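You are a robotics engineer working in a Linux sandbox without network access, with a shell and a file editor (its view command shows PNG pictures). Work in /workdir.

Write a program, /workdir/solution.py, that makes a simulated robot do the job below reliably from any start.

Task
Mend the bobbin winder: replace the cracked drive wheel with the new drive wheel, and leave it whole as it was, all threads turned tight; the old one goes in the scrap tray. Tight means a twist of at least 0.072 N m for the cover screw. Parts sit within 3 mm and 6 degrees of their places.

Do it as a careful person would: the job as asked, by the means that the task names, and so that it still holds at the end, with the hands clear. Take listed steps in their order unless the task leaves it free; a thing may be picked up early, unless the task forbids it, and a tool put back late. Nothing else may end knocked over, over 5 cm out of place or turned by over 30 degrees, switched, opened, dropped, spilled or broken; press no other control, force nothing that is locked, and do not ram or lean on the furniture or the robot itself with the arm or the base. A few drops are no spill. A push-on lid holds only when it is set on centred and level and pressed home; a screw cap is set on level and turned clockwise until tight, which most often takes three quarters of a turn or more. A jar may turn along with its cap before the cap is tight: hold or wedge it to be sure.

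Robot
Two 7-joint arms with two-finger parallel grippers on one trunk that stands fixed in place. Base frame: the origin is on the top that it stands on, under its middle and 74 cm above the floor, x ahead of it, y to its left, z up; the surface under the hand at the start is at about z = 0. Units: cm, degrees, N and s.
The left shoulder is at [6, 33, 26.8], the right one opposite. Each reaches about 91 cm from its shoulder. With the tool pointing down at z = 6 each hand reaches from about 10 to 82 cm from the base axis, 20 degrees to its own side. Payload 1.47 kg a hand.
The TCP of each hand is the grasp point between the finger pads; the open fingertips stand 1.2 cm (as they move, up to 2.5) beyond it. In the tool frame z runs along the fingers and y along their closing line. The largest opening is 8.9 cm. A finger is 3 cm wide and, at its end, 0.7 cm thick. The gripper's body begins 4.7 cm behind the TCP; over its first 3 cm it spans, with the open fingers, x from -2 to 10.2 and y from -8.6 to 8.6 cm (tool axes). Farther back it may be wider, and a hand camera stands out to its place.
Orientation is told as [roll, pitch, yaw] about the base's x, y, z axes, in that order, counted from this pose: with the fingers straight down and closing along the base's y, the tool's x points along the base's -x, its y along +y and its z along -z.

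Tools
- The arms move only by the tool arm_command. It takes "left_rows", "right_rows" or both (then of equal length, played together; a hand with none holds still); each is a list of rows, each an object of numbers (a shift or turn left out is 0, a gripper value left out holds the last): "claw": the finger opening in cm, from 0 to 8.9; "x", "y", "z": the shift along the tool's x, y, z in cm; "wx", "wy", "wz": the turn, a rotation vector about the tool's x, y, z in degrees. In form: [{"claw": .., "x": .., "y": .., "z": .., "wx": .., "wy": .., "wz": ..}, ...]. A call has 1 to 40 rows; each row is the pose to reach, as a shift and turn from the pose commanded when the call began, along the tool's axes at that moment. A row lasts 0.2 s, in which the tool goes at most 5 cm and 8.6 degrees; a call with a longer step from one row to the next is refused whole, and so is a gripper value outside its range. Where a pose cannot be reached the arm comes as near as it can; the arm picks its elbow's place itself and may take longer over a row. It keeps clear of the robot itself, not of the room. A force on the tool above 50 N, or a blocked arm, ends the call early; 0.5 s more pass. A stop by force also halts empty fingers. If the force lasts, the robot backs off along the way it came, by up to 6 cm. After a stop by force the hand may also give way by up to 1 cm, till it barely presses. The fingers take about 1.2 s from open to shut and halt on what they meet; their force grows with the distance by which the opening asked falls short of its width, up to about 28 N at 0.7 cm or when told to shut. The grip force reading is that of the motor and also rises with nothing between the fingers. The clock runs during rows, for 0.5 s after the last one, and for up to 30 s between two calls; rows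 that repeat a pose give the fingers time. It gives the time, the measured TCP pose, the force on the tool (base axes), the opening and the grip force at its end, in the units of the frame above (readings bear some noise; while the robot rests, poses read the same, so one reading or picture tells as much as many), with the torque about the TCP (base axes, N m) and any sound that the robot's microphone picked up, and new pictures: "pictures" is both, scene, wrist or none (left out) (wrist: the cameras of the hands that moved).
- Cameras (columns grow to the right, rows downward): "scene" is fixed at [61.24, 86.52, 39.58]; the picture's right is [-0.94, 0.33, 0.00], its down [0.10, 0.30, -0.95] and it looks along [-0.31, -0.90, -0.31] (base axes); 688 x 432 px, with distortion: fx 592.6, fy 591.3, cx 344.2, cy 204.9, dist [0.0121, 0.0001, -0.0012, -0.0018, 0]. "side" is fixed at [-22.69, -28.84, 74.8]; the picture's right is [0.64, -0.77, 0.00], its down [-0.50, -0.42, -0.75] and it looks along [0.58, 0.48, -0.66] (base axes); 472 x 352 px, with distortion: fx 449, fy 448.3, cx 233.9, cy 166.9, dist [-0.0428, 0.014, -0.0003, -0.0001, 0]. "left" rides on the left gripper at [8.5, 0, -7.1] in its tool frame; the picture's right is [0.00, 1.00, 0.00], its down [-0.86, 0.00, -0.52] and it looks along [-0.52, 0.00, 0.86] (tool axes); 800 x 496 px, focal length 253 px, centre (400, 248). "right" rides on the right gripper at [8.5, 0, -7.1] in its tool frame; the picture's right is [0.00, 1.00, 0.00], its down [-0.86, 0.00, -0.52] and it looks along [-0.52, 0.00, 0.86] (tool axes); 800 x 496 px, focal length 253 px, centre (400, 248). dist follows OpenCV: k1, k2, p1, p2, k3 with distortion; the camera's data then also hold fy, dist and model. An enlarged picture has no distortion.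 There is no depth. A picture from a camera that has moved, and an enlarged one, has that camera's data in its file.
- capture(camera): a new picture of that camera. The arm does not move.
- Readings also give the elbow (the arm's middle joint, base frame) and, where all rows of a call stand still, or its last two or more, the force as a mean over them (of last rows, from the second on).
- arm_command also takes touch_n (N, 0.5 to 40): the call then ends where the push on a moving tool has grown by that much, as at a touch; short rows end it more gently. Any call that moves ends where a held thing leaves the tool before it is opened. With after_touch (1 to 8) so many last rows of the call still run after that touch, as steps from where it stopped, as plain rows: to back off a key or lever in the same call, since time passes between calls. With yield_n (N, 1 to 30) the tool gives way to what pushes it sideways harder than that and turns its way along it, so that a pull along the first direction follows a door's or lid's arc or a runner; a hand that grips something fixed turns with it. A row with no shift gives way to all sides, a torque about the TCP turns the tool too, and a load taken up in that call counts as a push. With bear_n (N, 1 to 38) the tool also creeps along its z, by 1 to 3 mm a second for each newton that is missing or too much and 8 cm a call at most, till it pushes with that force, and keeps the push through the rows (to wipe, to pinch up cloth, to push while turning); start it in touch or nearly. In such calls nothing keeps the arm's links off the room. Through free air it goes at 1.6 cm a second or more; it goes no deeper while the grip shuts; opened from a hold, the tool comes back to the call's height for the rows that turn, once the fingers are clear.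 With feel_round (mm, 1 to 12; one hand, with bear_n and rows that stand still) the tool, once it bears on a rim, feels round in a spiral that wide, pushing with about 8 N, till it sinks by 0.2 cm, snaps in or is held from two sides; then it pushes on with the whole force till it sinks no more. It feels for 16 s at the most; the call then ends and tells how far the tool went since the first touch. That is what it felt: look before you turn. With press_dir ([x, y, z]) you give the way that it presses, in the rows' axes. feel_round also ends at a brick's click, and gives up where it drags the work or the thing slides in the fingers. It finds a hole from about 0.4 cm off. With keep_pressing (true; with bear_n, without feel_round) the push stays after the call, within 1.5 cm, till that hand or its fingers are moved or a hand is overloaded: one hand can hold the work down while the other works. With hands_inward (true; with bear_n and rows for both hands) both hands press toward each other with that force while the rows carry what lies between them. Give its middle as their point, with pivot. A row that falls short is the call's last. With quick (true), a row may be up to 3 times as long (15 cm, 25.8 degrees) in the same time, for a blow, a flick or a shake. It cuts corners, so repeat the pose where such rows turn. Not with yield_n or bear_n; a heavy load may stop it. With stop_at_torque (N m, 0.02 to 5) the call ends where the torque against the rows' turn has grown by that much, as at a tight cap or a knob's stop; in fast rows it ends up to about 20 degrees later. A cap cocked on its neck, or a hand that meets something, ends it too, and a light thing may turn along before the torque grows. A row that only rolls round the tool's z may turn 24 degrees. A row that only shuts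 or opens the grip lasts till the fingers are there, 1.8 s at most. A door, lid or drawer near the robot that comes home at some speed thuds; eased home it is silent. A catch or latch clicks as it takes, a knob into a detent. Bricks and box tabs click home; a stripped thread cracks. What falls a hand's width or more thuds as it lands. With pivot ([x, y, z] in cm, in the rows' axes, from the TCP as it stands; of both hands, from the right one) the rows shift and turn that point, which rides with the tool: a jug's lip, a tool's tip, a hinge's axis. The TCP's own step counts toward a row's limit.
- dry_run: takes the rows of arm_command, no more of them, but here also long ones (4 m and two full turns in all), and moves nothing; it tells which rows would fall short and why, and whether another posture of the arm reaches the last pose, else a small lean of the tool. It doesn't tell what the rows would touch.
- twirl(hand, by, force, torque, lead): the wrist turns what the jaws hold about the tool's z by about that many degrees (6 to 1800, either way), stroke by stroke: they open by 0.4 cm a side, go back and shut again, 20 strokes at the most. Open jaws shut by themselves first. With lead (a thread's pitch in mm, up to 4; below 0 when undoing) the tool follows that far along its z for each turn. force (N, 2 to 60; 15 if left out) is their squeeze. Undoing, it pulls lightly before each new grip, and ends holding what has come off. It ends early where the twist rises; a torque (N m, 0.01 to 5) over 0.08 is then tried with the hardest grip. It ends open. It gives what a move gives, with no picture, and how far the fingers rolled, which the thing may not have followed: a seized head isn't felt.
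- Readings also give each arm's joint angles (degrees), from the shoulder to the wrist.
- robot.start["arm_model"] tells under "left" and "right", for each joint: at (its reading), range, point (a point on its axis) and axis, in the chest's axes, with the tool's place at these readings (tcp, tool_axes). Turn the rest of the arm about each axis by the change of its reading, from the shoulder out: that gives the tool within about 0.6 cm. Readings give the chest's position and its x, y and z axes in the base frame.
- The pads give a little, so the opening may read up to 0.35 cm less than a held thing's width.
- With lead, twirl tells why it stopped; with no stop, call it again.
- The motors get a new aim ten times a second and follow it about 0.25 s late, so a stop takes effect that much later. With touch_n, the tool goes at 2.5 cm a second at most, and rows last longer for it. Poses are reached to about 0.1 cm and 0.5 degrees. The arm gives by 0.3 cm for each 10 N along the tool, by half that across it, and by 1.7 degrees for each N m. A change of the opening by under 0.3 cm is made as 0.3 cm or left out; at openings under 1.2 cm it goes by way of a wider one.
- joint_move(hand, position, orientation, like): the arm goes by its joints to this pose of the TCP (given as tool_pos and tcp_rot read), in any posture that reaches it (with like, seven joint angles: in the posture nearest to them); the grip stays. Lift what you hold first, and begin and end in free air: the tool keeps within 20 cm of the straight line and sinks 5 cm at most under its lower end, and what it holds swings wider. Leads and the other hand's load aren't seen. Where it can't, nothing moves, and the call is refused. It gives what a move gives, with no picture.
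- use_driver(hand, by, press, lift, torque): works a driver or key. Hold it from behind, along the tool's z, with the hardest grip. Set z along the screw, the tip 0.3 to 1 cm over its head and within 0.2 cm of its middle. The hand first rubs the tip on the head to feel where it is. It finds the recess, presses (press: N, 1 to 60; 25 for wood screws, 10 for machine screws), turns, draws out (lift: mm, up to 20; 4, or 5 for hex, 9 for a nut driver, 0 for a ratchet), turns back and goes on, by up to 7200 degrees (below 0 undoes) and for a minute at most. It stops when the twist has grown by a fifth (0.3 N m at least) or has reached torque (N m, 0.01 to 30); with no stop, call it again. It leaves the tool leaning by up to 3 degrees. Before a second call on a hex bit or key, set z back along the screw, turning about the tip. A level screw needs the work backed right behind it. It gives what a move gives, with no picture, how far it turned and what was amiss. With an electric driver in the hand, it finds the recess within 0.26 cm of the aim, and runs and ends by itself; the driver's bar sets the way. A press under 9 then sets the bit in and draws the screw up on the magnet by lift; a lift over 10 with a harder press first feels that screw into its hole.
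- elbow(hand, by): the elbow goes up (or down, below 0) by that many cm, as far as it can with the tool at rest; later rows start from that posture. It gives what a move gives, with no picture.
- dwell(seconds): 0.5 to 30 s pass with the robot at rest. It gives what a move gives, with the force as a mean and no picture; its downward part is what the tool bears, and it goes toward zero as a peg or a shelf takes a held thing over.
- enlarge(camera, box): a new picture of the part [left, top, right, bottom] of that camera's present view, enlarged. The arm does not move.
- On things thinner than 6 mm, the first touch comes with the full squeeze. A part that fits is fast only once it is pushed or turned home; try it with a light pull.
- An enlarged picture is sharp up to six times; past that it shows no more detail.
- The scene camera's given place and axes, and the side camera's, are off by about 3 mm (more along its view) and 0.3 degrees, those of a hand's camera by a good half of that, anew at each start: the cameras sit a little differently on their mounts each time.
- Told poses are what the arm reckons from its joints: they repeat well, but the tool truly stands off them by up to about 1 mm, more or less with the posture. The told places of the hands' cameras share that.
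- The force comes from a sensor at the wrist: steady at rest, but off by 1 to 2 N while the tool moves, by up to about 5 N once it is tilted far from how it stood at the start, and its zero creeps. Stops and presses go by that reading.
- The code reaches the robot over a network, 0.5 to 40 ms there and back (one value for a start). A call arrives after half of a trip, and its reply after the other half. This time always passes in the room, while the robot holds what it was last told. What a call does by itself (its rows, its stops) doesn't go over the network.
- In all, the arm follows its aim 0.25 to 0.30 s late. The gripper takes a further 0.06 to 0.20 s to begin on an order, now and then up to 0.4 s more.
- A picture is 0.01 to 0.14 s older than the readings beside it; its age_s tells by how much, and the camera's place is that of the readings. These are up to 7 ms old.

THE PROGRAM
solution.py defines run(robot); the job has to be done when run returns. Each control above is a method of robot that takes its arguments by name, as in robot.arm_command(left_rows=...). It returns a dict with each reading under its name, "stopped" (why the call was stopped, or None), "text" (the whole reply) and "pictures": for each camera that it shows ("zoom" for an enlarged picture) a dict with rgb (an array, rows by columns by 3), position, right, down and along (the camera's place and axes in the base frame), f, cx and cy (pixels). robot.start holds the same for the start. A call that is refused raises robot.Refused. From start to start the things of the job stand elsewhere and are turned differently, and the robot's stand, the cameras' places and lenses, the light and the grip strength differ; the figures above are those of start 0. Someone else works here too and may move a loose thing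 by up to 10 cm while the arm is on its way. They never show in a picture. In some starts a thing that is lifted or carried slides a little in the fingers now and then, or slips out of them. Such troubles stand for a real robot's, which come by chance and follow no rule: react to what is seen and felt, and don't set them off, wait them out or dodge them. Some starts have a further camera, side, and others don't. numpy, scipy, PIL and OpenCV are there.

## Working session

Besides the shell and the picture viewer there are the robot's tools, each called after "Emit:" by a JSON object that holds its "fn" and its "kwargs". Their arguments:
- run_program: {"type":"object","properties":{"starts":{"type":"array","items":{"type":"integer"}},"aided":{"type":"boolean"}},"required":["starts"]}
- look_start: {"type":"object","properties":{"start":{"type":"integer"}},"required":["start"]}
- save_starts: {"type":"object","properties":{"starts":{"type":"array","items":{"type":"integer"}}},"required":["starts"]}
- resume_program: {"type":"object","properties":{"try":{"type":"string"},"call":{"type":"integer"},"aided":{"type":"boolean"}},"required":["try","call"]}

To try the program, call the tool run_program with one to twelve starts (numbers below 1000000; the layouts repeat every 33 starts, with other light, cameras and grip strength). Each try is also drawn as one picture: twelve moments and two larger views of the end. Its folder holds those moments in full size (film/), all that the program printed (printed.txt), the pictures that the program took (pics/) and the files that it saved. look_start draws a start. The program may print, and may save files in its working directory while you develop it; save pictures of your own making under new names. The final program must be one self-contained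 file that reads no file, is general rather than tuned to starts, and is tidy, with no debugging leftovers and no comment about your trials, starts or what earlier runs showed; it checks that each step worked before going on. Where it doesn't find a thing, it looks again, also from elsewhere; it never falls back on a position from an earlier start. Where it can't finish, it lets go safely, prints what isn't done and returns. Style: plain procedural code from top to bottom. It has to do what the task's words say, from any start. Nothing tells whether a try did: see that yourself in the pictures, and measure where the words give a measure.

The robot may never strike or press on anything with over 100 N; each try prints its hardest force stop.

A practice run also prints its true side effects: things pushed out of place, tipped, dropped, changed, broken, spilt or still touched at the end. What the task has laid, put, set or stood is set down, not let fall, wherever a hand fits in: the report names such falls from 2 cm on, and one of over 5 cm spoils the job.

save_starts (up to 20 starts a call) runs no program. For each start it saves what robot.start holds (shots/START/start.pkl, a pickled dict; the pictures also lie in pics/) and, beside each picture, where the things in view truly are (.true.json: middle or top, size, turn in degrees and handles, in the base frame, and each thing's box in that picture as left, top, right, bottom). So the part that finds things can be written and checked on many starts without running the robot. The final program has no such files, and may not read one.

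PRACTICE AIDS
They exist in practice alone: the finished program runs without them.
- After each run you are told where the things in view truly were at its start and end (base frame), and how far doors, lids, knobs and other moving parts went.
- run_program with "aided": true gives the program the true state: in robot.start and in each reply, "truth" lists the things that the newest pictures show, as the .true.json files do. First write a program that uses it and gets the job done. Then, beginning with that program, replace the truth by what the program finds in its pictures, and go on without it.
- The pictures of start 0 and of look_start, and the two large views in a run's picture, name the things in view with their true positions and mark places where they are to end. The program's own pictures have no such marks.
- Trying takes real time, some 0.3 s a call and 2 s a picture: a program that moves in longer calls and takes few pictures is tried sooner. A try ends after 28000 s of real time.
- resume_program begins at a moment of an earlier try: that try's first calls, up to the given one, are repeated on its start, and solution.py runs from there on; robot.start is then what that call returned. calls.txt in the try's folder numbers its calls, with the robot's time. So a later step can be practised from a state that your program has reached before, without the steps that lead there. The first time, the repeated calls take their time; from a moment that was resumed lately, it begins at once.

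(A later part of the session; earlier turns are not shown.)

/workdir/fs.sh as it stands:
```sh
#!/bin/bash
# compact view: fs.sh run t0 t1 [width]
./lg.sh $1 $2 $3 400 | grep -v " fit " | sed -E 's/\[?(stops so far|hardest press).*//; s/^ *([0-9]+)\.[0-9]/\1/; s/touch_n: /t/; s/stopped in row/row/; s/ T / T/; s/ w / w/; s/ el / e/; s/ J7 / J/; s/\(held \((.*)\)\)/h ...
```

Emit:
{"fn": "run_program", "kwargs": {"starts": [218,213,162,189,176,161,179,167,178,251,159,160]}}

```text
start 218: the program ran to its end; ended at 807 s after 623 calls; force stops 0; side effects: none; picture: runs/090_start218/film.png
truly, at the start (base frame, cm): bobbin winder middle [14.0, 6.9, 5.5], turned -82.0 degrees; new drive wheel middle [18.9, -16.9, 1.1], turned 166.0 degrees; wheel cover middle [13.6, 9.9, 6.9], turned -82.0 degrees; bobbin middle [13.6, 9.9, 10.0], turned -82.0 degrees; bobbin collar middle [13.6, 9.9, 9.0], turned -82.0 degrees; scrap top [29.3, 24.6, 0.4], turned -82.0 degrees; leaflet middle [55.3, -1.8, 13.3], turned -74.0 degrees; scrap tray middle [29.3, 24.6, 1.1], turned -82.0 degrees; cross screwdriver middle [38.2, -24.0, 7.8], turned -85.0 degrees
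truly, at the end (base frame, cm): bobbin winder middle [14.1, 6.9, 5.5], turned -83.0 degrees; new drive wheel middle [13.7, 9.8, 6.9], turned -162.0 degrees; wheel cover middle [13.7, 9.8, 6.9], turned -84.0 degrees; bobbin middle [13.7, 9.8, 10.0], turned -85.0 degrees; cover screw middle [13.2, 14.2, 8.0], turned 17.0 degrees; cover screw middle [14.3, 5.5, 8.0], turned 3.0 degrees; bobbin collar middle [13.7, 9.8, 9.0], turned 135.0 degrees; cracked drive wheel middle [29.3, 24.8, 1.5], turned -98.0 degrees; scrap top [29.4, 24.6, 0.4], turned -82.0 degrees; scrap tray middle [29.4, 24.6, 1.1], turned -82.0 degrees; cross screwdriver middle [38.0, -23.8, 7.8], turned -76.0 degrees
Trying again: the cover slipped out of the fingers.
  t 426.4 step 9
Trying again: the right hand cannot get there.
  t 709.1 step 15
Trying again: the right hand cannot get there.
  t 712.8 step 15
The bobbin winder is mended.
t 807.3 cpu 71

start 213: the program ran to its end; ended at 776 s after 594 calls; force stops 0; side effects: none; picture: runs/090_start213/film.png
truly, at the start (base frame, cm): bobbin winder middle [24.1, -23.5, 5.5], turned 11.0 degrees; new drive wheel middle [29.3, -44.9, 1.1], turned 14.0 degrees; wheel cover middle [21.2, -24.1, 6.9], turned 11.0 degrees; bobbin middle [21.2, -24.1, 10.0], turned 11.0 degrees; cover screw middle [16.9, -24.9, 8.0], turned 11.0 degrees; cover screw middle [25.5, -23.2, 8.0], turned 11.0 degrees; bobbin collar middle [21.2, -24.0, 9.0], turned 11.0 degrees; scrap top [9.3, -11.3, 0.4], turned -47.0 degrees; leaflet middle [44.3, 7.7, 13.3], turned -54.0 degrees; cross screwdriver middle [52.9, -29.9, 7.8], turned -38.0 degrees; scrap tray middle [9.3, -11.3, 1.1], turned -47.0 degrees
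truly, at the end (base frame, cm): bobbin winder middle [24.1, -23.5, 5.5], turned 11.0 degrees; new drive wheel middle [21.1, -24.1, 6.9], turned 69.0 degrees; wheel cover middle [21.1, -24.0, 6.9], turned 11.0 degrees; bobbin middle [21.1, -24.0, 10.0], turned 22.0 degrees; cover screw middle [16.8, -24.9, 8.0], turned 56.0 degrees; cover screw middle [25.4, -23.2, 8.0], turned 92.0 degrees; bobbin collar middle [21.1, -24.0, 9.0], turned -167.0 degrees; cracked drive wheel middle [9.1, -11.4, 1.5], turned 58.0 degrees; scrap top [9.3, -11.2, 0.4], turned -47.0 degrees; scrap tray middle [9.3, -11.2, 1.1], turned -47.0 degrees; leaflet middle [44.3, 7.7, 13.3], turned -54.0 degrees; cross screwdriver middle [52.7, -30.0, 7.8], turned -38.0 degrees
The bobbin winder is mended.
t 776.0 cpu 43

start 162: the program ran to its end; ended at 877 s after 739 calls; force stops 0; side effects: none; picture: runs/090_start162/film.png
truly, at the start (base frame, cm): bobbin winder middle [18.7, -0.3, 5.5], turned -48.0 degrees; new drive wheel middle [2.3, -14.5, 1.1], turned -156.0 degrees; wheel cover middle [16.7, 1.9, 6.9], turned -48.0 degrees; bobbin middle [16.7, 1.9, 10.0], turned -48.0 degrees; bobbin collar middle [16.7, 1.9, 9.0], turned -48.0 degrees; scrap top [26.2, 25.3, 0.4], turned -79.0 degrees; cross screwdriver middle [31.4, -19.7, 7.8], turned -85.0 degrees; leaflet middle [49.9, 12.7, 13.3], turned -100.0 degrees; scrap tray middle [26.2, 25.3, 1.1], turned -79.0 degrees
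truly, at the end (base frame, cm): bobbin winder middle [18.6, -0.4, 5.5], turned -48.0 degrees; new drive wheel middle [16.6, 1.8, 6.9], turned -105.0 degrees; wheel cover middle [16.5, 1.9, 6.9], turned -49.0 degrees; bobbin middle [16.6, 1.8, 10.0], turned -36.0 degrees; cover screw middle [13.6, 5.1, 8.0], turned 5.0 degrees; cover screw middle [19.5, -1.4, 8.0], turned 14.0 degrees; bobbin collar middle [16.6, 1.8, 9.0], turned 107.0 degrees; cracked drive wheel middle [26.3, 25.6, 1.5], turned -77.0 degrees; scrap top [26.2, 25.3, 0.4], turned -79.0 degrees; cross screwdriver middle [31.2, -19.7, 7.8], turned -78.0 degrees; scrap tray middle [26.2, 25.3, 1.1], turned -79.0 degrees; leaflet middle [50.3, 13.0, 13.3], turned -99.0 degrees
Trying again: the collar slipped out of the fingers.
  t 75.3 step 3
Trying again: cannot get a good look at the collar.
  t 127.0 step 3
Trying again: the fingers do not get down round the new wheel.
  t 489.1 step 8
The bobbin winder is mended.
t 877.3 cpu 55

start 189: the program ran to its end; ended at 795 s after 598 calls; force stops 0; side effects: none; picture: runs/090_start189/film.png
truly, at the start (base frame, cm): bobbin winder middle [13.3, -5.5, 5.5], turned -84.0 degrees; new drive wheel middle [26.8, -42.0, 1.1], turned 6.0 degrees; wheel cover middle [13.0, -2.5, 6.9], turned -84.0 degrees; bobbin middle [13.0, -2.5, 10.0], turned -84.0 degrees; cover screw middle [12.5, 1.9, 8.0], turned -84.0 degrees; bobbin collar middle [13.0, -2.5, 9.0], turned -84.0 degrees; scrap top [36.6, -8.8, 0.4], turned -161.0 degrees; cross screwdriver middle [37.9, -42.7, 7.8], turned -84.0 degrees; scrap tray middle [36.6, -8.8, 1.1], turned -161.0 degrees; leaflet middle [61.0, -12.9, 13.3], turned -94.0 degrees
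truly, at the end (base frame, cm): bobbin winder middle [13.4, -5.5, 5.5], turned -84.0 degrees; new drive wheel middle [13.1, -2.5, 6.9], turned 117.0 degrees; wheel cover middle [13.2, -2.5, 6.9], turned -84.0 degrees; bobbin middle [13.1, -2.5, 10.0], turned -88.0 degrees; cover screw middle [12.7, 1.9, 8.0], turned 24.0 degrees; cover screw middle [13.5, -6.9, 8.0], turned -16.0 degrees; bobbin collar middle [13.1, -2.5, 9.0], turned 129.0 degrees; cracked drive wheel middle [36.6, -8.9, 1.5], turned -116.0 degrees; scrap top [36.6, -8.8, 0.4], turned -161.0 degrees; scrap tray middle [36.6, -8.8, 1.1], turned -161.0 degrees
Trying again: the collar slipped out of the fingers.
  t 113.5 step 3
The bobbin winder is mended.
t 794.5 cpu 66

start 176: the program ran to its end; ended at 450 s after 369 calls; force stops 0; side effects: none; picture: runs/090_start176/film.png
truly, at the start (base frame, cm): bobbin winder middle [37.0, -19.7, 5.5], turned -36.0 degrees; new drive wheel middle [47.0, -39.3, 1.1], turned 64.0 degrees; wheel cover middle [34.6, -18.0, 6.9], turned -36.0 degrees; bobbin middle [34.6, -18.0, 10.0], turned -36.0 degrees; cover screw middle [31.0, -15.4, 8.0], turned -36.0 degrees; cover screw middle [38.2, -20.6, 8.0], turned -36.0 degrees; bobbin collar middle [34.6, -18.0, 9.0], turned -36.0 degrees; scrap top [19.2, -4.5, 0.4], turned -66.0 degrees; leaflet middle [48.9, -2.3, 13.3], turned -34.0 degrees; cross screwdriver middle [53.9, -29.1, 7.8], turned -40.0 degrees; scrap tray middle [19.2, -4.5, 1.1], turned -66.0 degrees
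truly, at the end (base frame, cm): bobbin winder middle [37.0, -19.9, 5.5], turned -35.0 degrees; new drive wheel middle [34.5, -18.1, 6.9], turned 76.0 degrees; wheel cover middle [34.5, -18.2, 7.0], turned -35.0 degrees; bobbin middle [33.6, -36.0, 0.6], turned -56.0 degrees; cover screw middle [51.2, -26.9, 4.1], turned -147.0 degrees; cover screw middle [49.3, -25.4, 4.1], turned 121.0 degrees; bobbin collar middle [36.6, -46.1, 0.5], turned -58.0 degrees; cracked drive wheel middle [19.1, -4.5, 1.5], turned 37.0 degrees; scrap top [19.2, -4.4, 0.4], turned -66.0 degrees; cross screwdriver middle [53.9, -29.1, 7.8], turned -40.0 degrees; leaflet middle [48.9, -2.3, 13.3], turned -34.0 degrees
Trying again: the collar slipped out of the fingers.
  t 79.8 step 3
Trying again: the hand cannot get at the stand.
  t 427.6 step 10
Trying again: the hand cannot get at the stand.
  t 432.4 step 10
Trying again: the hand cannot get at the stand.
  t 437.3 step 10
Trying again: the hand cannot get at the stand.
  t 440.7 step 10
Trying again: the hand cannot get at the stand.
  t 443.1 step 10
Stopped: the hand cannot get at the stand. Not done: put the second screw in; put the first screw in; run the first screw in; run the second screw in; tighten the first screw; tighten the second screw; put the screwdriver back; put the collar on; press the collar home; put the bobbin on.
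t 450.2 cpu 23

start 161: the program ran to its end; ended at 784 s after 595 calls; force stops 0; side effects: none; picture: runs/090_start161/film.png
truly, at the start (base frame, cm): bobbin winder middle [22.9, -14.9, 5.5], turned -17.0 degrees; new drive wheel middle [16.7, -31.3, 1.1], turned -167.0 degrees; wheel cover middle [20.1, -14.0, 6.9], turned -17.0 degrees; bobbin middle [20.1, -14.0, 10.0], turned -17.0 degrees; cover screw middle [15.9, -12.7, 8.0], turned -17.0 degrees; cover screw middle [24.3, -15.3, 8.0], turned -17.0 degrees; bobbin collar middle [20.1, -14.0, 9.0], turned -17.0 degrees; scrap top [12.3, 9.3, 0.4], turned -66.0 degrees; leaflet middle [50.7, -2.8, 13.3], turned -60.0 degrees; cross screwdriver middle [49.9, -27.4, 7.8], turned -46.0 degrees
truly, at the end (base frame, cm): bobbin winder middle [23.0, -15.0, 5.5], turned -17.0 degrees; new drive wheel middle [20.1, -14.2, 6.9], turned 113.0 degrees; wheel cover middle [20.1, -14.1, 6.9], turned -18.0 degrees; bobbin middle [20.1, -14.1, 10.0], turned 5.0 degrees; cover screw middle [15.9, -12.8, 8.0], turned 55.0 degrees; cover screw middle [24.3, -15.4, 8.0], turned 21.0 degrees; bobbin collar middle [20.1, -14.1, 9.0], turned 81.0 degrees; cracked drive wheel middle [12.5, 9.1, 1.5], turned 55.0 degrees; scrap top [12.3, 9.3, 0.4], turned -66.0 degrees; scrap tray middle [12.3, 9.3, 1.1], turned -66.0 degrees; cross screwdriver middle [50.0, -27.6, 7.8], turned -46.0 degrees; leaflet middle [50.7, -2.8, 13.3], turned -60.0 degrees
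The bobbin winder is mended.
t 784.4 cpu 45

start 179: the program ran to its end; ended at 1008 s after 649 calls; force stops 0; side effects: none; picture: runs/090_start179/film.png
truly, at the start (base frame, cm): bobbin winder middle [23.5, -8.6, 5.5], turned -2.0 degrees; new drive wheel middle [26.7, -28.1, 1.1], turned -121.0 degrees; wheel cover middle [20.5, -8.5, 6.9], turned -2.0 degrees; bobbin middle [20.5, -8.5, 10.0], turned -2.0 degrees; cover screw middle [16.1, -8.3, 8.0], turned -2.0 degrees; cover screw middle [24.9, -8.7, 8.0], turned -2.0 degrees; bobbin collar middle [20.5, -8.5, 9.0], turned -2.0 degrees; scrap top [11.4, 14.0, 0.4], turned -82.0 degrees; leaflet middle [44.6, 3.1, 13.3], turned -47.0 degrees; cross screwdriver middle [42.5, -24.9, 7.8], turned -46.0 degrees; scrap tray middle [11.4, 14.0, 1.1], turned -82.0 degrees
truly, at the end (base frame, cm): bobbin winder middle [23.5, -8.6, 5.5], turned -2.0 degrees; new drive wheel middle [20.5, -8.5, 6.9], turned -118.0 degrees; wheel cover middle [35.6, -39.3, 5.4], turned 80.0 degrees; bobbin middle [28.6, -20.4, 0.6], turned -123.0 degrees; cover screw middle [40.0, -22.5, 4.1], turned -156.0 degrees; cover screw middle [38.1, -20.7, 4.1], turned -141.0 degrees; bobbin collar middle [23.6, 3.6, 0.5], turned 45.0 degrees; cracked drive wheel middle [11.3, 14.0, 1.5], turned 55.0 degrees; scrap top [11.4, 14.0, 0.4], turned -82.0 degrees; cross screwdriver middle [42.5, -24.9, 7.8], turned -46.0 degrees; leaflet middle [44.6, 3.1, 13.3], turned -47.0 degrees
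Trying again: the cover slipped out of the fingers.
  t 389.6 step 9
Trying again: cannot get a good look at the cover.
  t 566.7 step 9
Trying again: cannot get a good look at the cover.
  t 674.4 step 9
Trying again: cannot get a good look at the cover.
  t 781.4 step 9
Trying again: cannot get a good look at the cover.
  t 889.5 step 9
Stopped: cannot get a good look at the cover. Not done: put the cover on; put the second screw in; put the first screw in; run the first screw in; run the second screw in; tighten the first screw; tighten the second screw; put the screwdriver back; put the collar on; press the collar home; put the bobbin on.
t 1007.5 cpu 516

start 167: the program ran to its end; ended at 781 s after 591 calls; force stops 0; side effects: none; picture: runs/090_start167/film.png
truly, at the start (base frame, cm): bobbin winder middle [14.2, -17.8, 5.5], turned -50.0 degrees; new drive wheel middle [24.4, -4.5, 1.1], turned -119.0 degrees; wheel cover middle [12.2, -15.5, 6.9], turned -50.0 degrees; bobbin middle [12.2, -15.5, 10.0], turned -50.0 degrees; cover screw middle [9.4, -12.2, 8.0], turned -50.0 degrees; cover screw middle [15.1, -18.9, 8.0], turned -50.0 degrees; bobbin collar middle [12.2, -15.5, 9.0], turned -50.0 degrees; scrap top [16.5, 3.5, 0.4], turned -30.0 degrees; cross screwdriver middle [49.2, -31.6, 7.8], turned -45.0 degrees; leaflet middle [49.7, 3.1, 13.3], turned -35.0 degrees; scrap tray middle [16.5, 3.5, 1.1], turned -30.0 degrees
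truly, at the end (base frame, cm): bobbin winder middle [14.1, -17.9, 5.5], turned -49.0 degrees; new drive wheel middle [12.1, -15.6, 6.9], turned -74.0 degrees; wheel cover middle [12.2, -15.7, 6.9], turned -50.0 degrees; bobbin middle [12.2, -15.6, 10.0], turned -38.0 degrees; cover screw middle [9.3, -12.3, 8.0], turned 5.0 degrees; cover screw middle [15.0, -18.9, 8.0], turned 27.0 degrees; bobbin collar middle [12.1, -15.6, 9.0], turned 34.0 degrees; cracked drive wheel middle [16.6, 3.6, 1.5], turned -76.0 degrees; scrap top [16.5, 3.5, 0.4], turned -30.0 degrees; scrap tray middle [16.5, 3.5, 1.1], turned -30.0 degrees; leaflet middle [49.7, 3.1, 13.3], turned -35.0 degrees; cross screwdriver middle [49.2, -31.6, 7.8], turned -45.0 degrees
The bobbin winder is mended.
t 781.2 cpu 33

start 178: the program ran to its end; ended at 761 s after 587 calls; force stops 0; side effects: none; picture: runs/090_start178/film.png
truly, at the start (base frame, cm): bobbin winder middle [22.1, -15.9, 5.5], turned -83.0 degrees; new drive wheel middle [-0.2, -18.2, 1.1], turned -47.0 degrees; wheel cover middle [21.8, -12.9, 6.9], turned -83.0 degrees; bobbin middle [21.8, -12.9, 10.0], turned -83.0 degrees; cover screw middle [21.2, -8.5, 8.0], turned -83.0 degrees; cover screw middle [22.3, -17.3, 8.0], turned -83.0 degrees; bobbin collar middle [21.8, -12.9, 9.0], turned -83.0 degrees; scrap top [13.0, 2.7, 0.4], turned -66.0 degrees; cross screwdriver middle [25.2, -40.6, 7.8], turned -85.0 degrees; leaflet middle [45.0, -25.6, 13.3], turned -96.0 degrees
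truly, at the end (base frame, cm): bobbin winder middle [22.1, -15.9, 5.5], turned -83.0 degrees; new drive wheel middle [21.7, -13.0, 6.9], turned -94.0 degrees; wheel cover middle [21.7, -13.0, 6.9], turned -84.0 degrees; bobbin middle [21.8, -13.0, 10.0], turned -65.0 degrees; cover screw middle [21.2, -8.6, 8.0], turned -15.0 degrees; cover screw middle [22.2, -17.3, 8.0], turned 0.0 degrees; bobbin collar middle [21.7, -13.0, 9.0], turned 21.0 degrees; cracked drive wheel middle [12.8, 2.8, 1.5], turned -76.0 degrees; scrap top [13.0, 2.8, 0.4], turned -66.0 degrees; scrap tray middle [13.0, 2.8, 1.1], turned -66.0 degrees; leaflet middle [45.0, -25.6, 13.3], turned -96.0 degrees; cross screwdriver middle [24.9, -40.6, 7.8], turned -89.0 degrees
The bobbin winder is mended.
t 760.9 cpu 52

start 251: the program ran to its end; ended at 1142 s after 1045 calls; force stops 0; side effects: none; picture: runs/090_start251/film.png
truly, at the start (base frame, cm): bobbin winder middle [14.0, 6.9, 5.5], turned -82.0 degrees; new drive wheel middle [18.9, -16.9, 1.1], turned 166.0 degrees; wheel cover middle [13.6, 9.9, 6.9], turned -82.0 degrees; bobbin middle [13.6, 9.9, 10.0], turned -82.0 degrees; cover screw middle [13.0, 14.2, 8.0], turned -82.0 degrees; cover screw middle [14.1, 5.5, 8.0], turned -82.0 degrees; bobbin collar middle [13.6, 9.9, 9.0], turned -82.0 degrees; scrap top [29.3, 24.6, 0.4], turned -82.0 degrees; leaflet middle [55.3, -1.8, 13.3], turned -74.0 degrees; cross screwdriver middle [38.2, -24.0, 7.8], turned -85.0 degrees; scrap tray middle [29.3, 24.6, 1.1], turned -82.0 degrees
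truly, at the end (base frame, cm): bobbin winder middle [13.8, 6.9, 5.5], turned -82.0 degrees; new drive wheel middle [13.4, 9.9, 6.9], turned -161.0 degrees; wheel cover middle [13.3, 10.0, 7.0], turned -85.0 degrees; bobbin middle [29.5, 8.9, 0.6], turned -103.0 degrees; cover screw middle [12.8, 14.3, 8.5], turned -69.0 degrees; cover screw middle [10.7, 3.1, 5.9], turned 116.0 degrees; bobbin collar middle [31.1, -2.3, 0.5], turned 97.0 degrees; cracked drive wheel middle [29.1, 24.8, 1.5], turned -96.0 degrees; scrap top [29.3, 24.6, 0.4], turned -82.0 degrees; scrap tray middle [29.3, 24.6, 1.1], turned -82.0 degrees
Trying again: the first screw has swung in the fingers.
  t 228.1 step 4
Trying again: the second screw slipped out of the fingers.
  t 346.0 step 5
Trying again: the first screw has swung in the fingers.
  t 616.7 step 11
Trying again: the first screw is not in its hole.
  t 855.5 step 12
Trying again: the first screw is nowhere to be seen.
  t 957.2 step 12
Trying again: the fingers did not close on the first screw.
  t 994.9 step 12
Trying again: the first screw is nowhere to be seen.
  t 1112.9 step 12
Trying again: the first screw is nowhere to be seen.
  t 1122.4 step 12
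Stopped: the first screw is nowhere to be seen. Not done: run the first screw in; run the second screw in; tighten the first screw; tighten the second screw; put the screwdriver back; put the collar on; press the collar home; put the bobbin on.
t 1142.4 cpu 223

start 159: the program ran to its end; ended at 741 s after 593 calls; force stops 0; side effects: none; picture: runs/090_start159/film.png
truly, at the start (base frame, cm): bobbin winder middle [33.6, -5.0, 5.5], turned -44.0 degrees; new drive wheel middle [13.3, -15.9, 1.1], turned -30.0 degrees; wheel cover middle [31.4, -2.9, 6.9], turned -44.0 degrees; bobbin middle [31.4, -2.9, 10.0], turned -44.0 degrees; cover screw middle [34.6, -5.9, 8.0], turned -44.0 degrees; bobbin collar middle [31.4, -2.8, 9.0], turned -44.0 degrees; scrap top [13.7, 10.1, 0.4], turned -16.0 degrees; cross screwdriver middle [51.6, -27.5, 7.8], turned -45.0 degrees; leaflet middle [56.3, 4.5, 13.3], turned -41.0 degrees; scrap tray middle [13.7, 10.1, 1.1], turned -16.0 degrees
truly, at the end (base frame, cm): bobbin winder middle [33.6, -5.0, 5.5], turned -44.0 degrees; new drive wheel middle [31.4, -3.0, 6.9], turned -2.0 degrees; wheel cover middle [31.4, -2.8, 6.9], turned -44.0 degrees; bobbin middle [31.4, -3.0, 10.0], turned -27.0 degrees; cover screw middle [28.2, 0.1, 8.0], turned -12.0 degrees; cover screw middle [34.6, -6.0, 8.0], turned 13.0 degrees; bobbin collar middle [31.4, -3.0, 9.0], turned 19.0 degrees; cracked drive wheel middle [14.0, 10.0, 1.5], turned -76.0 degrees; scrap top [13.7, 10.1, 0.4], turned -16.0 degrees; leaflet middle [56.3, 4.5, 13.3], turned -41.0 degrees; scrap tray middle [13.7, 10.1, 1.1], turned -16.0 degrees; cross screwdriver middle [51.6, -27.7, 7.8], turned -51.0 degrees
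Trying again: the fingers did not close on the new wheel.
  t 350.4 step 8
The bobbin winder is mended.
t 741.2 cpu 30

start 160: the program ran to its end; ended at 848 s after 592 calls; force stops 0; side effects: none; picture: runs/090_start160/film.png
truly, at the start (base frame, cm): bobbin winder middle [23.9, -16.6, 5.5], turned -64.0 degrees; new drive wheel middle [32.0, -34.6, 1.1], turned -85.0 degrees; wheel cover middle [22.6, -13.9, 6.9], turned -64.0 degrees; bobbin middle [22.6, -13.9, 10.0], turned -64.0 degrees; cover screw middle [20.6, -10.0, 8.0], turned -64.0 degrees; cover screw middle [24.5, -17.9, 8.0], turned -64.0 degrees; bobbin collar middle [22.6, -13.9, 9.0], turned -64.0 degrees; scrap top [18.5, 6.8, 0.4], turned -56.0 degrees; leaflet middle [50.7, -8.9, 13.3], turned -95.0 degrees; cross screwdriver middle [26.0, -45.1, 7.8], turned -88.0 degrees; scrap tray middle [18.5, 6.8, 1.1], turned -56.0 degrees
truly, at the end (base frame, cm): bobbin winder middle [23.9, -16.8, 5.5], turned -64.0 degrees; new drive wheel middle [22.5, -14.1, 6.9], turned 6.0 degrees; wheel cover middle [22.6, -14.1, 6.9], turned -64.0 degrees; bobbin middle [22.5, -14.1, 10.0], turned -69.0 degrees; cover screw middle [20.6, -10.2, 8.0], turned -4.0 degrees; cover screw middle [24.5, -18.1, 8.0], turned 35.0 degrees; bobbin collar middle [22.6, -14.1, 9.0], turned 76.0 degrees; cracked drive wheel middle [18.8, 6.7, 1.5], turned -75.0 degrees; scrap top [18.5, 6.8, 0.4], turned -56.0 degrees; scrap tray middle [18.5, 6.8, 1.1], turned -56.0 degrees; leaflet middle [50.7, -8.9, 13.3], turned -95.0 degrees; cross screwdriver middle [25.9, -45.1, 7.8], turned -88.0 degrees
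Trying again: the first screw does not go into its hole.
  t 265.1 step 4
The bobbin winder is mended.
t 848.0 cpu 62
```

```bash
cd /workdir && ls && ls runs | tail -15 && wc -l src/*.py && cat hi.sh fq.sh
```

```text
__pycache__
build.sh
cal1.py
cal2.py
cal3.py
cal4.py
cal5.py
cal6.py
cal7.py
cal8.py
camchk.py
cc.py
col.py
crop.py
dev.py
e1.py
e2.py
ed.py
ex0.py
exp.py
exp1.py
exp2.py
exp3.py
exp4.py
exp5.py
exp6.py
exp6h.py
exp7.py
exp8.py
exp8b.py
exp8h.py
exp9.py
fk.py
fnd.py
fq.sh
fs.sh
hi.sh
ins.sh
lay.py
lays.py
lg.sh
lib0.py
mont.py
mot.py
off.py
off2.py
offs.py
pics
pk.py
posts.py
posts2.py
posts3.py
rec.py
rec2.py
rs.sh
runs
sc.py
shots
solution.py
src
src_028
src_034
src_044
src_048
src_057
src_068
src_075
src_077
src_086
st.sh
start0
survey.py
survey.txt
survey2.py
sv.py
t1.py
t10.py
t11.py
t2.py
t3.py
t4.py
t5.py
t6.py
t7.py
t8.py
t9.py
tcal.py
tmp.py
tr.sh
tsurvey.py
v
vis.py
x1.py
x10.py
x2.py
x3.py
x4.py
x5.py
x6.py
x7.py
x8.py
x9.py
088_start180
088_start185
089_start185
090_start159
090_start160
090_start161
090_start162
090_start167
090_start176
090_start178
090_start179
090_start189
090_start213
090_start218
090_start251
  341 src/p1.py
  295 src/p2.py
  316 src/p3.py
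  986 src/p4.py
 1938 total
#!/bin/bash
./fs.sh $1 $2 $3 150 | grep -E " > |RECOG.*True|SCREW|MISHAP|DROP|forearm" | sed -E 's/\(\[[^]]* 8.0\] 0\) ?//; s/ cpu.*//; s/<run_path>.//' | cut -c1-125 | head -${4:-40}
#!/bin/bash
./fs.sh $1 $2 $3 ${4:-185} | grep -v -E "search|OFF|truth|elbow|RECOG.* False" | awk '/unreach/{n++; next} {if(n) print "   unreach x" n; n=0; print}' | head -${5:-60}
```

```bash
cd /workdir && cat src/p1.py
```

```text
"""Mend the bobbin winder: take it apart, swap the drive wheel, and put it together again.

The right hand does the work and looks with its own camera before every grasp and every fit.
The left hand holds the winder down while the collar is pulled. Units: cm, degrees, N, N m.
A pose is a pair of a position and a rotation matrix in the base frame.
"""
import itertools

import cv2
import numpy as np
from scipy.spatial.transform import Rotation

UP = np.array([0.0, 0.0, 1.0])
ZERO = np.zeros(3)
LEVEL = np.eye(3)
DOWN = np.diag([-1.0, 1.0, -1.0])
BASE = {'left': np.array([6.0, 33.0, 0.0]), 'right': np.array([6.0, -33.0, 0.0])}
LENS_PLACE = np.array([8.5, 0.0, -7.1])
LENS_AXES = np.array([[0.0, -0.856, -0.517], [1.0, 0.0, 0.0], [0.0, -0.517, 0.856]])

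SPINDLE_TIP = 11.04
SCREWS = {'first screw': 4.4, 'second screw': -4.4}
THREAD, PITCH = 6 * 360, 0.07
SEAT = {'old wheel': 5.82, 'new wheel': 5.82, 'cover': 5.5, 'collar': 8.54, 'bobbin': 9.39, 'driver': 0.5}
HEAD_TIGHT, HEAD_FREE = 8.8, 9.25    # heights of a screw's top
RECESS, SCREW_LENGTH = 0.32, 1.6
PRESS = 0.33                        # how far the screwdriver's tip is aimed under the floor of a recess
POST_TOP, COVER_TOP = 8.12, 8.4
STAND_TOP = 3.98
HOLDERS = [('stand', (-6, 0, 4.9)), ('stand', (-3.5, 0, 4.9)), ('collar', (0, 0, 1.6))]     # for a screw's top
SCREW_LEAN = -13                    # keeps the hand clear of the screwdriver in its stand
TRAY_FLOOR = 0.4
TIGHT = 0.15                        # the twist to reach: twice what counts as tight
GOOD_MATCH, FAIR_MATCH = 0.65, 0.45   # shares of a thing's edges that a picture has to show
FIXED = (0, 0, 0, 0, 0, 0)
TRIES = 6
SLIPPED = 'left the tool'           # how the robot tells that the fingers have lost a thing
LOOKOUTS = [(0, 32), (50, 32), (-35, 32), (25, 48), (75, 36, -40), (10, 24)]
NUDGES = [ZERO, (0.5, 0, 0), (-0.5, 0, 0), (0, 0.5, 0), (0, -0.5, 0)]

now = {}                # the newest readings, and the robot itself
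aim = {}                # the pose last commanded to each hand
where = {}              # for each thing, what it rests on or is held by, and its pose on that
lost = set()            # the things that have fallen, and lie no one knows how
views = []              # the first wide pictures of the table
unwound = dict.fromkeys(SCREWS, 0)      # how far each screw is turned out
twisted = {}            # for each thing, how far the hand's yaw on it was from the thing's own heading
mount = np.zeros(6)     # how the right camera sits off its told place: shift, then turn


class Mishap(Exception):
    """A step did not work out."""


class Cramped(Mishap):
    """A hand cannot get where it is needed."""


# ---------------------------------------------------------------- geometry

def unit(v):
    return v / np.linalg.norm(v, axis=-1, keepdims=True)


def turn(vector):
    return Rotation.from_rotvec(vector, degrees=True).as_matrix()


def rotvec(matrix):
    return Rotation.from_matrix(matrix).as_rotvec(degrees=True)


def spin(angle):
    return turn([0, 0, angle])


def wrap(angle):
    return (angle + 180) % 360 - 180


def heading(v):
    return np.degrees(np.arctan2(v[1], v[0]))


def span(a, b):
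    """Distance between two points, seen from above."""
    return float(np.hypot(a[0] - b[0], a[1] - b[1]))


def at_height(p, z):
    return np.array([p[0], p[1], z], float)


def attitude(yaw, lean=0.0):
    """Tool axes with the fingers down, leaned about their closing line."""
    return spin(yaw) @ turn([0, lean, 0]) @ DOWN


def yaw_of(axes):
    return heading(axes[:, 1]) - 90


def tilt_of(axes):
    return np.degrees(np.arccos(np.clip(axes[2, 2], -1, 1)))


def fingertip(width):
    """How far the fingertips stand beyond the TCP at this opening."""
    return np.sqrt(5.5 ** 2 - (width / 2 - 0.9) ** 2) - 3.0


def compose(a, b):
    return a[0] + a[1] @ b[0], a[1] @ b[1]


def inverse(a):
    return -a[0] @ a[1], a[1].T


def raised(pose, by):
    return pose[0] + by * UP, pose[1]


def drawn_back(pose, by):
    """A tool's pose, drawn back along the fingers; raised instead where they lie rather level."""
    return (pose[0] - by * pose[1][:, 2], pose[1]) if tilt_of(pose[1]) > 135 else raised(pose, by)


def tool_pose(hand='right'):
    axes = Rotation.from_euler('xyz', now[hand + '_tcp_rot'], degrees=True).as_matrix() @ DOWN
    return np.array(now[hand + '_tool_pos'], float), axes


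def pose_of(name, changes=()):
    """A thing's pose in the base frame, with trial changes to it and to what it rests on."""
    if name in ('table', 'hand'):
        return tool_pose() if name == 'hand' else (ZERO, LEVEL)
    support, at, axes = where[name]
    if name in changes:
        at, axes = at + changes[name][:3], turn(changes[name][3:]) @ axes
    return compose(pose_of(support, changes), (at, axes))


def attach(name, support, pose=None):
    """Note that a thing now rests on this support, at this pose in the base frame."""
    where[name] = (support, *compose(inverse(pose_of(support)), pose or pose_of(name)))


def lose(name):
    attach(name, 'table')
    lost.add(name)


def is_lying(name):
    return tilt_of(pose_of(name)[1]) > 25


def family(name):
    """A thing and all that rests on it."""
    return [name] + [member for other in where if where[other][0] == name for member in family(other)]


def in_hand():
    return next((name for name in where if where[name][0] == 'hand'), None)


def slant():
    """How far the held thing is from upright in the fingers; below 0 where its top is toward the camera."""
    axes = DOWN @ where[in_hand()][2]
    return tilt_of(axes) * (1 if axes[0, 2] > 0.1 or abs(axes[1, 2]) > 0.25 else -1)


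# ---------------------------------------------------------------- shapes of the things

def lathe(at, axes, profile, rings=(), sides=()):
    """A round solid; rings (r, z, points) and sides (r, z0, z1, points) are its visible edges."""
    return dict(at=at, axes=axes, profile=np.array(profile, float), rings=rings, sides=sides)


def block(at, axes, low, high, edges=False, wall=np.inf):
    """A box; with a wall's thickness it is hollow and open below."""
    return dict(at=at, axes=axes, low=np.array(low, float), high=np.array(high, float), edges=edges, wall=wall)


def hole(at, axes, r):
    """The rim of a hole in a level face."""
    return lathe(at, axes, [(r, -0.1), (r, 0)], [(r, 0.001, 20)])


def bobbin(at, axes):
    profile = [(1.283, 0), (1.283, 0.14), (1.177, 0.141), (1.177, 1.069), (1.283, 1.07), (1.283, 1.16)]
    rings = [(1.283, 0.14, 40), (1.283, 1.07, 40), (1.283, 1.161, 50), (0.314, 1.161, 20)]
    return [lathe(at, axes, profile, rings)]


def collar(at, axes):
    profile = [(1.511, 0.02), (1.511, 0.826), (1.465, 0.889)]
    rings = [(1.511, 0.02, 50), (1.511, 0.826, 50), (1.465, 0.89, 30), (0.305, 0.89, 24)]
    return [lathe(at, axes, profile, rings, [(1.511, 0.2, 0.7, 3)])]


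def wheel(at, axes):
    profile = [(2, 0), (2.2, 0.2), (2.2, 0.7), (2, 0.9), (0.9, 0.911), (0.9, 2), (0.8, 2.1)]
    rings = [(2.2, 0.2, 50), (2.2, 0.7, 30), (1.712, 0.912, 60), (0.8, 2.101, 20), (0.433, 2.101, 24),
             (1.712, -0.001, 60), (0.433, -0.001, 24)]
    return [lathe(at, axes, profile, rings, [(0.9, 1.1, 1.9, 4)])]


def cover(at, axes):
    holes = [hole(at + axes @ [x, 0, 2.9], axes, r) for x, r in ((0, 0.48), (-4.4, 0.31), (4.4, 0.31))]
    return [block(at, axes, [-5.41, -2.9, 0], [5.41, 2.9, 2.9], True, 0.3),
            block(at, axes @ DOWN, [-5.11, -2.6, -2.6], [5.11, 2.6, 0], True, 0), *holes]


def screw(at, axes):
    """A screw, with its origin in the middle of the head's top."""
    profile = [(0.17, -SCREW_LENGTH), (0.25, -1.49), (0.25, -0.431), (0.432, -0.43), (0.432, -0.1), (0.37, 0)]
    rings = [(0.432, -0.43, 24), (0.432, -0.1, 14), (0.37, 0.001, 24), (0.285, 0.001, 24), (0.25, -1.49, 24)]
    return [lathe(at, axes, profile, rings, [(0.432, -0.35, -0.15, 2), (0.25, -1.4, -0.5, 10)])]


def driver(at, axes):
    """The screwdriver, with its origin at the tip."""
    profile = [(0.06, 0), (0.24, 0.35), (0.24, 1.1), (0.3, 1.413), (0.3, 6.969), (0.59, 6.97),
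               (1.257, 7.471), (1.257, 14.1), (1.1, 14.45)]
    rings = [(0.3, 1.413, 30), (1.257, 7.471, 50), (1.103, 14.451, 50)]
    return [lathe(at, axes, profile, rings, [(0.3, 1.6, 6, 20), (1.292, 7.9, 13.7, 14)])]


def stand(at, axes):
    """The screwdriver's stand, with its origin on the table under the screwdriver's hole."""
    holes = [hole(at + axes @ [x, 0, STAND_TOP], axes, r) for x, r in ((0, 0.376), (-3.5, 0.312), (-6, 0.312))]
    return [block(at, axes, [-7.49, -2.48, 0], [2.5, 2.48, STAND_TOP], True), *holes]


def winder(at, axes):
    """The bare winder's works, with the origin on the table under the spindle."""
    spindle = lathe(at, axes, [(0.415, 5.5), (0.415, 8.51), (0.283, 8.56), (0.283, 10.94), (0.183, SPINDLE_TIP)],
                    [(0.283, 10.94, 24), (0.183, SPINDLE_TIP + 0.001, 16), (0.415, 8.51, 16)], [(0.283, 8.8, 10.7, 10)])
    posts = [lathe(at + x * axes[:, 0], axes, [(0.55, 5.5), (0.55, 8.02), (0.45, POST_TOP)],
                   [(0.245, POST_TOP + 0.001, 20), (0.55, 8.02, 20)], [(0.55, 6, 7.8, 4)]) for x in SCREWS.values()]
    pinion = lathe(at + 2.755 * axes[:, 0], axes, [(0.495, 5.5), (0.495, 6.8), (0.355, 6.96)], [(0.355, 6.961, 14)])
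    return [spindle, *posts, pinion]


def body(at, axes):
    """The winder's body: a box whose rounded top edges show as outlines against the table."""
    rims = [lathe(at + axes @ start, axes @ turn(swing), [(0.5, 0), (0.5, length)], sides=[(0.5, 1, length - 1, n)])
            for start, swing, length, n in (([-6.5, 5.5, 5], [0, 90, 0], 19, 24), ([-6.5, -5.5, 5], [0, 90, 0], 19, 24),
                                            ([-6.5, 5.5, 5], [90, 0, 0], 11, 12), ([12.5, 5.5, 5], [90, 0, 0], 11, 12))]
    return [*rims, block(at, axes, [-7, -6, 0], [13, 6, 5]), block(at, axes, [-6.5, -5.5, 0], [12.5, 5.5, 5.49])]


def fingers(at, axes):
    half, tip = now['right_width'] / 2, fingertip(now['right_width']) + 0.05
    return [block(at, axes, [-1.55, half - 0.05, -5], [1.55, half + 1.3, tip]),
            block(at, axes, [-1.55, -half - 1.3, -5], [1.55, 0.05 - half, tip])]


SHAPE = {'bobbin': bobbin, 'collar': collar, 'old wheel': wheel, 'new wheel': wheel, 'cover': cover,
         'first screw': screw, 'second screw': screw, 'driver': driver, 'stand': stand,
         'winder': winder, 'body': body}


def bounds(name, axes):
    """The low and high corners of the box round a thing that is turned this way about its origin."""
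    solid = SHAPE[name](ZERO, LEVEL)[0]
    if 'profile' in solid:
        points = [(r * np.cos(a), r * np.sin(a), z) for r, z in solid['profile'] for a in np.arange(24) * np.pi / 12]
    else:
        points = list(itertools.product(*zip(solid['low'], solid['high'])))
    return (points @ axes.T).min(0), (points @ axes.T).max(0)


def size_of(name, axes=LEVEL):
    return np.ptp(bounds(name, axes), axis=0)


def middle_of(name, axes):
    """The way from the origin of a thing that is turned this way to its middle, or to that of its handle."""
    return np.mean(bounds(name, axes), axis=0) + 3.5 * (name == 'driver') * axes[:, 2]


def resting(name, at, axes):
    """The pose of a thing that is turned this way and lies with its middle over a place."""
    return at - at_height(middle_of(name, axes), bounds(name, axes)[0][2]), axes


# How each thing looks from above: patches of (colour, height, middle, half size, from, to), where
# from and to bound the distance from the rectangle of that half size.
ROUND = (0, 0)
SIGNS = {
    'winder': [('cream', 5.5, (3, 0), (10, 6), -1.6, -0.3), ('table', 5.5, (3, 0), (10, 6), 0.4, 2),
               ('red', 5.6, (10.2, 3), ROUND, -1, 1.4)],
    'tray': [('red', 1.6, ROUND, (5.5, 4.5), -2.5, 0), ('not red', 1.6, ROUND, (5.5, 4.5), 0.4, 1.5),
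             ('table', 1.6, ROUND, (5.5, 4.5), 0.4, 2.5)],
    'stand': [('yellow', 15, ROUND, ROUND, -1, 1.1), ('yellow', 8.3, ROUND, ROUND, -1, 1.1),
              ('wood', STAND_TOP, (-2.5, 0), (5, 2.5), -3, 0),
              ('table', STAND_TOP, (-2.5, 0), (5, 2.5), 0.4, 2)],
    'driver': [('yellow', 1.3, ROUND, (3.5, 1.2), -2, 0), ('not yellow', 1.3, ROUND, (3.5, 1.2), 0.3, 1.2)],
    'leaflet': [('table', 0, (0, -1.5), (21, 1.4), -2, 0), ('not table', 0, (0, 1.5), (21, 1.4), -2, 0),
                ('not table', 0, (0, 9.6), (21, 9.6), -10, 0), ('table', 0, (0, 9.6), (21, 9.6), 0, 3)],
    'new wheel': [('not table', 0.9, ROUND, ROUND, -1, 1.3), ('not table', 0.9, ROUND, ROUND, 1.3, 1.9),
                  ('not dark', 1.3, ROUND, ROUND, -1, 1.3),
                  *[('table', 0.6, 3.4 * spin(angle)[:2, 0], ROUND, -1, 0.7) for angle in range(0, 360, 45)]],
}
HEADINGS = {'winder': range(0, 360, 4), 'tray': range(0, 180, 6), 'stand': range(0, 360, 8),
            'driver': range(0, 180, 3), 'leaflet': range(-180, 0, 3), 'new wheel': [0]}

# What a thing may fall on, as colour and height, and the turns in which it may then lie.
FLOORS = {'table': ('table', 0.0), 'tray': ('red', TRAY_FLOOR), 'winder': ('cream', 5.5), 'cover': ('grey', 2.9),
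          'stand': ('wood', STAND_TOP)}
RESTS = {name: [(0, -tilt, 0) for tilt in tilts] + [(90, 0, 0), (-90, 0, 0)] * (name == 'cover')
         for names, tilts in ((['bobbin', 'collar'], (0, 90)), (['old wheel', 'new wheel'], (0, 90, 135, 180)),
                              (['cover'], (0, 90, 180, 270)), (['driver'], [90]), (SCREWS, [78])) for name in names}

# The room that each thing takes: boxes of (middle, half size, height).
BULK = {
    'winder': [((3, 0), (10, 6), 5.5), (ROUND, (0.3, 0.3), SPINDLE_TIP), (ROUND, (5, 0.6), 8.2)],
    'body': [((10.2, 3), (0.4, 0.4), 11), ((10.2, 3), (1.6, 1.6), 5.8), ((10.2, -3), (1, 1), 9.5)],
    'cover': [(ROUND, (5.4, 2.9), 2.9)],
    'first screw': [(ROUND, (0.45, 0.45), 0)],
    'second screw': [(ROUND, (0.45, 0.45), 0)],
    'collar': [(ROUND, (1.4, 1.4), 0.9)],
    'bobbin': [(ROUND, (1.2, 1.2), 1.2)],
    'old wheel': [(ROUND, (2, 2), 2.1)],
    'new wheel': [(ROUND, (2, 2), 2.1)],
    'driver': [(ROUND, (1.3, 1.3), 14.6)],
    'stand': [((-2.5, 0), (5, 2.5), STAND_TOP), ((-2.5, 0), (7.5, 1.5), 0.7)],
    'tray': [(ROUND, (5.5, 4.5), TRAY_FLOOR), *[((x, 0), (0.2, 4.5), 2.2) for x in (-5.3, 5.3)],
             *[((0, y), (5.5, 0.2), 2.2) for y in (-4.3, 4.3)]],
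    'leaflet': [((0, 9.65), (21, 9.65), 26.5)],
    'wall': [((0, 50), (200, 50), 200)],
}

# How each thing is held: its width, the fingertips' height over its foot, and the opening beforehand.
GRIP = {'bobbin': (2.56, 0.22, 4.6), 'collar': (3.0, 0.16, 4.8), 'cover': (5.8, 1.0, 8.0),
        'old wheel': (1.8, 1.1, 3.4), 'new wheel': (1.8, 1.1, 3.4), 'driver': (2.6, 9.8, 5.0),
        'first screw': (0.88, -0.8, 2.0), 'second screw': (0.88, -0.8, 2.0)}
```

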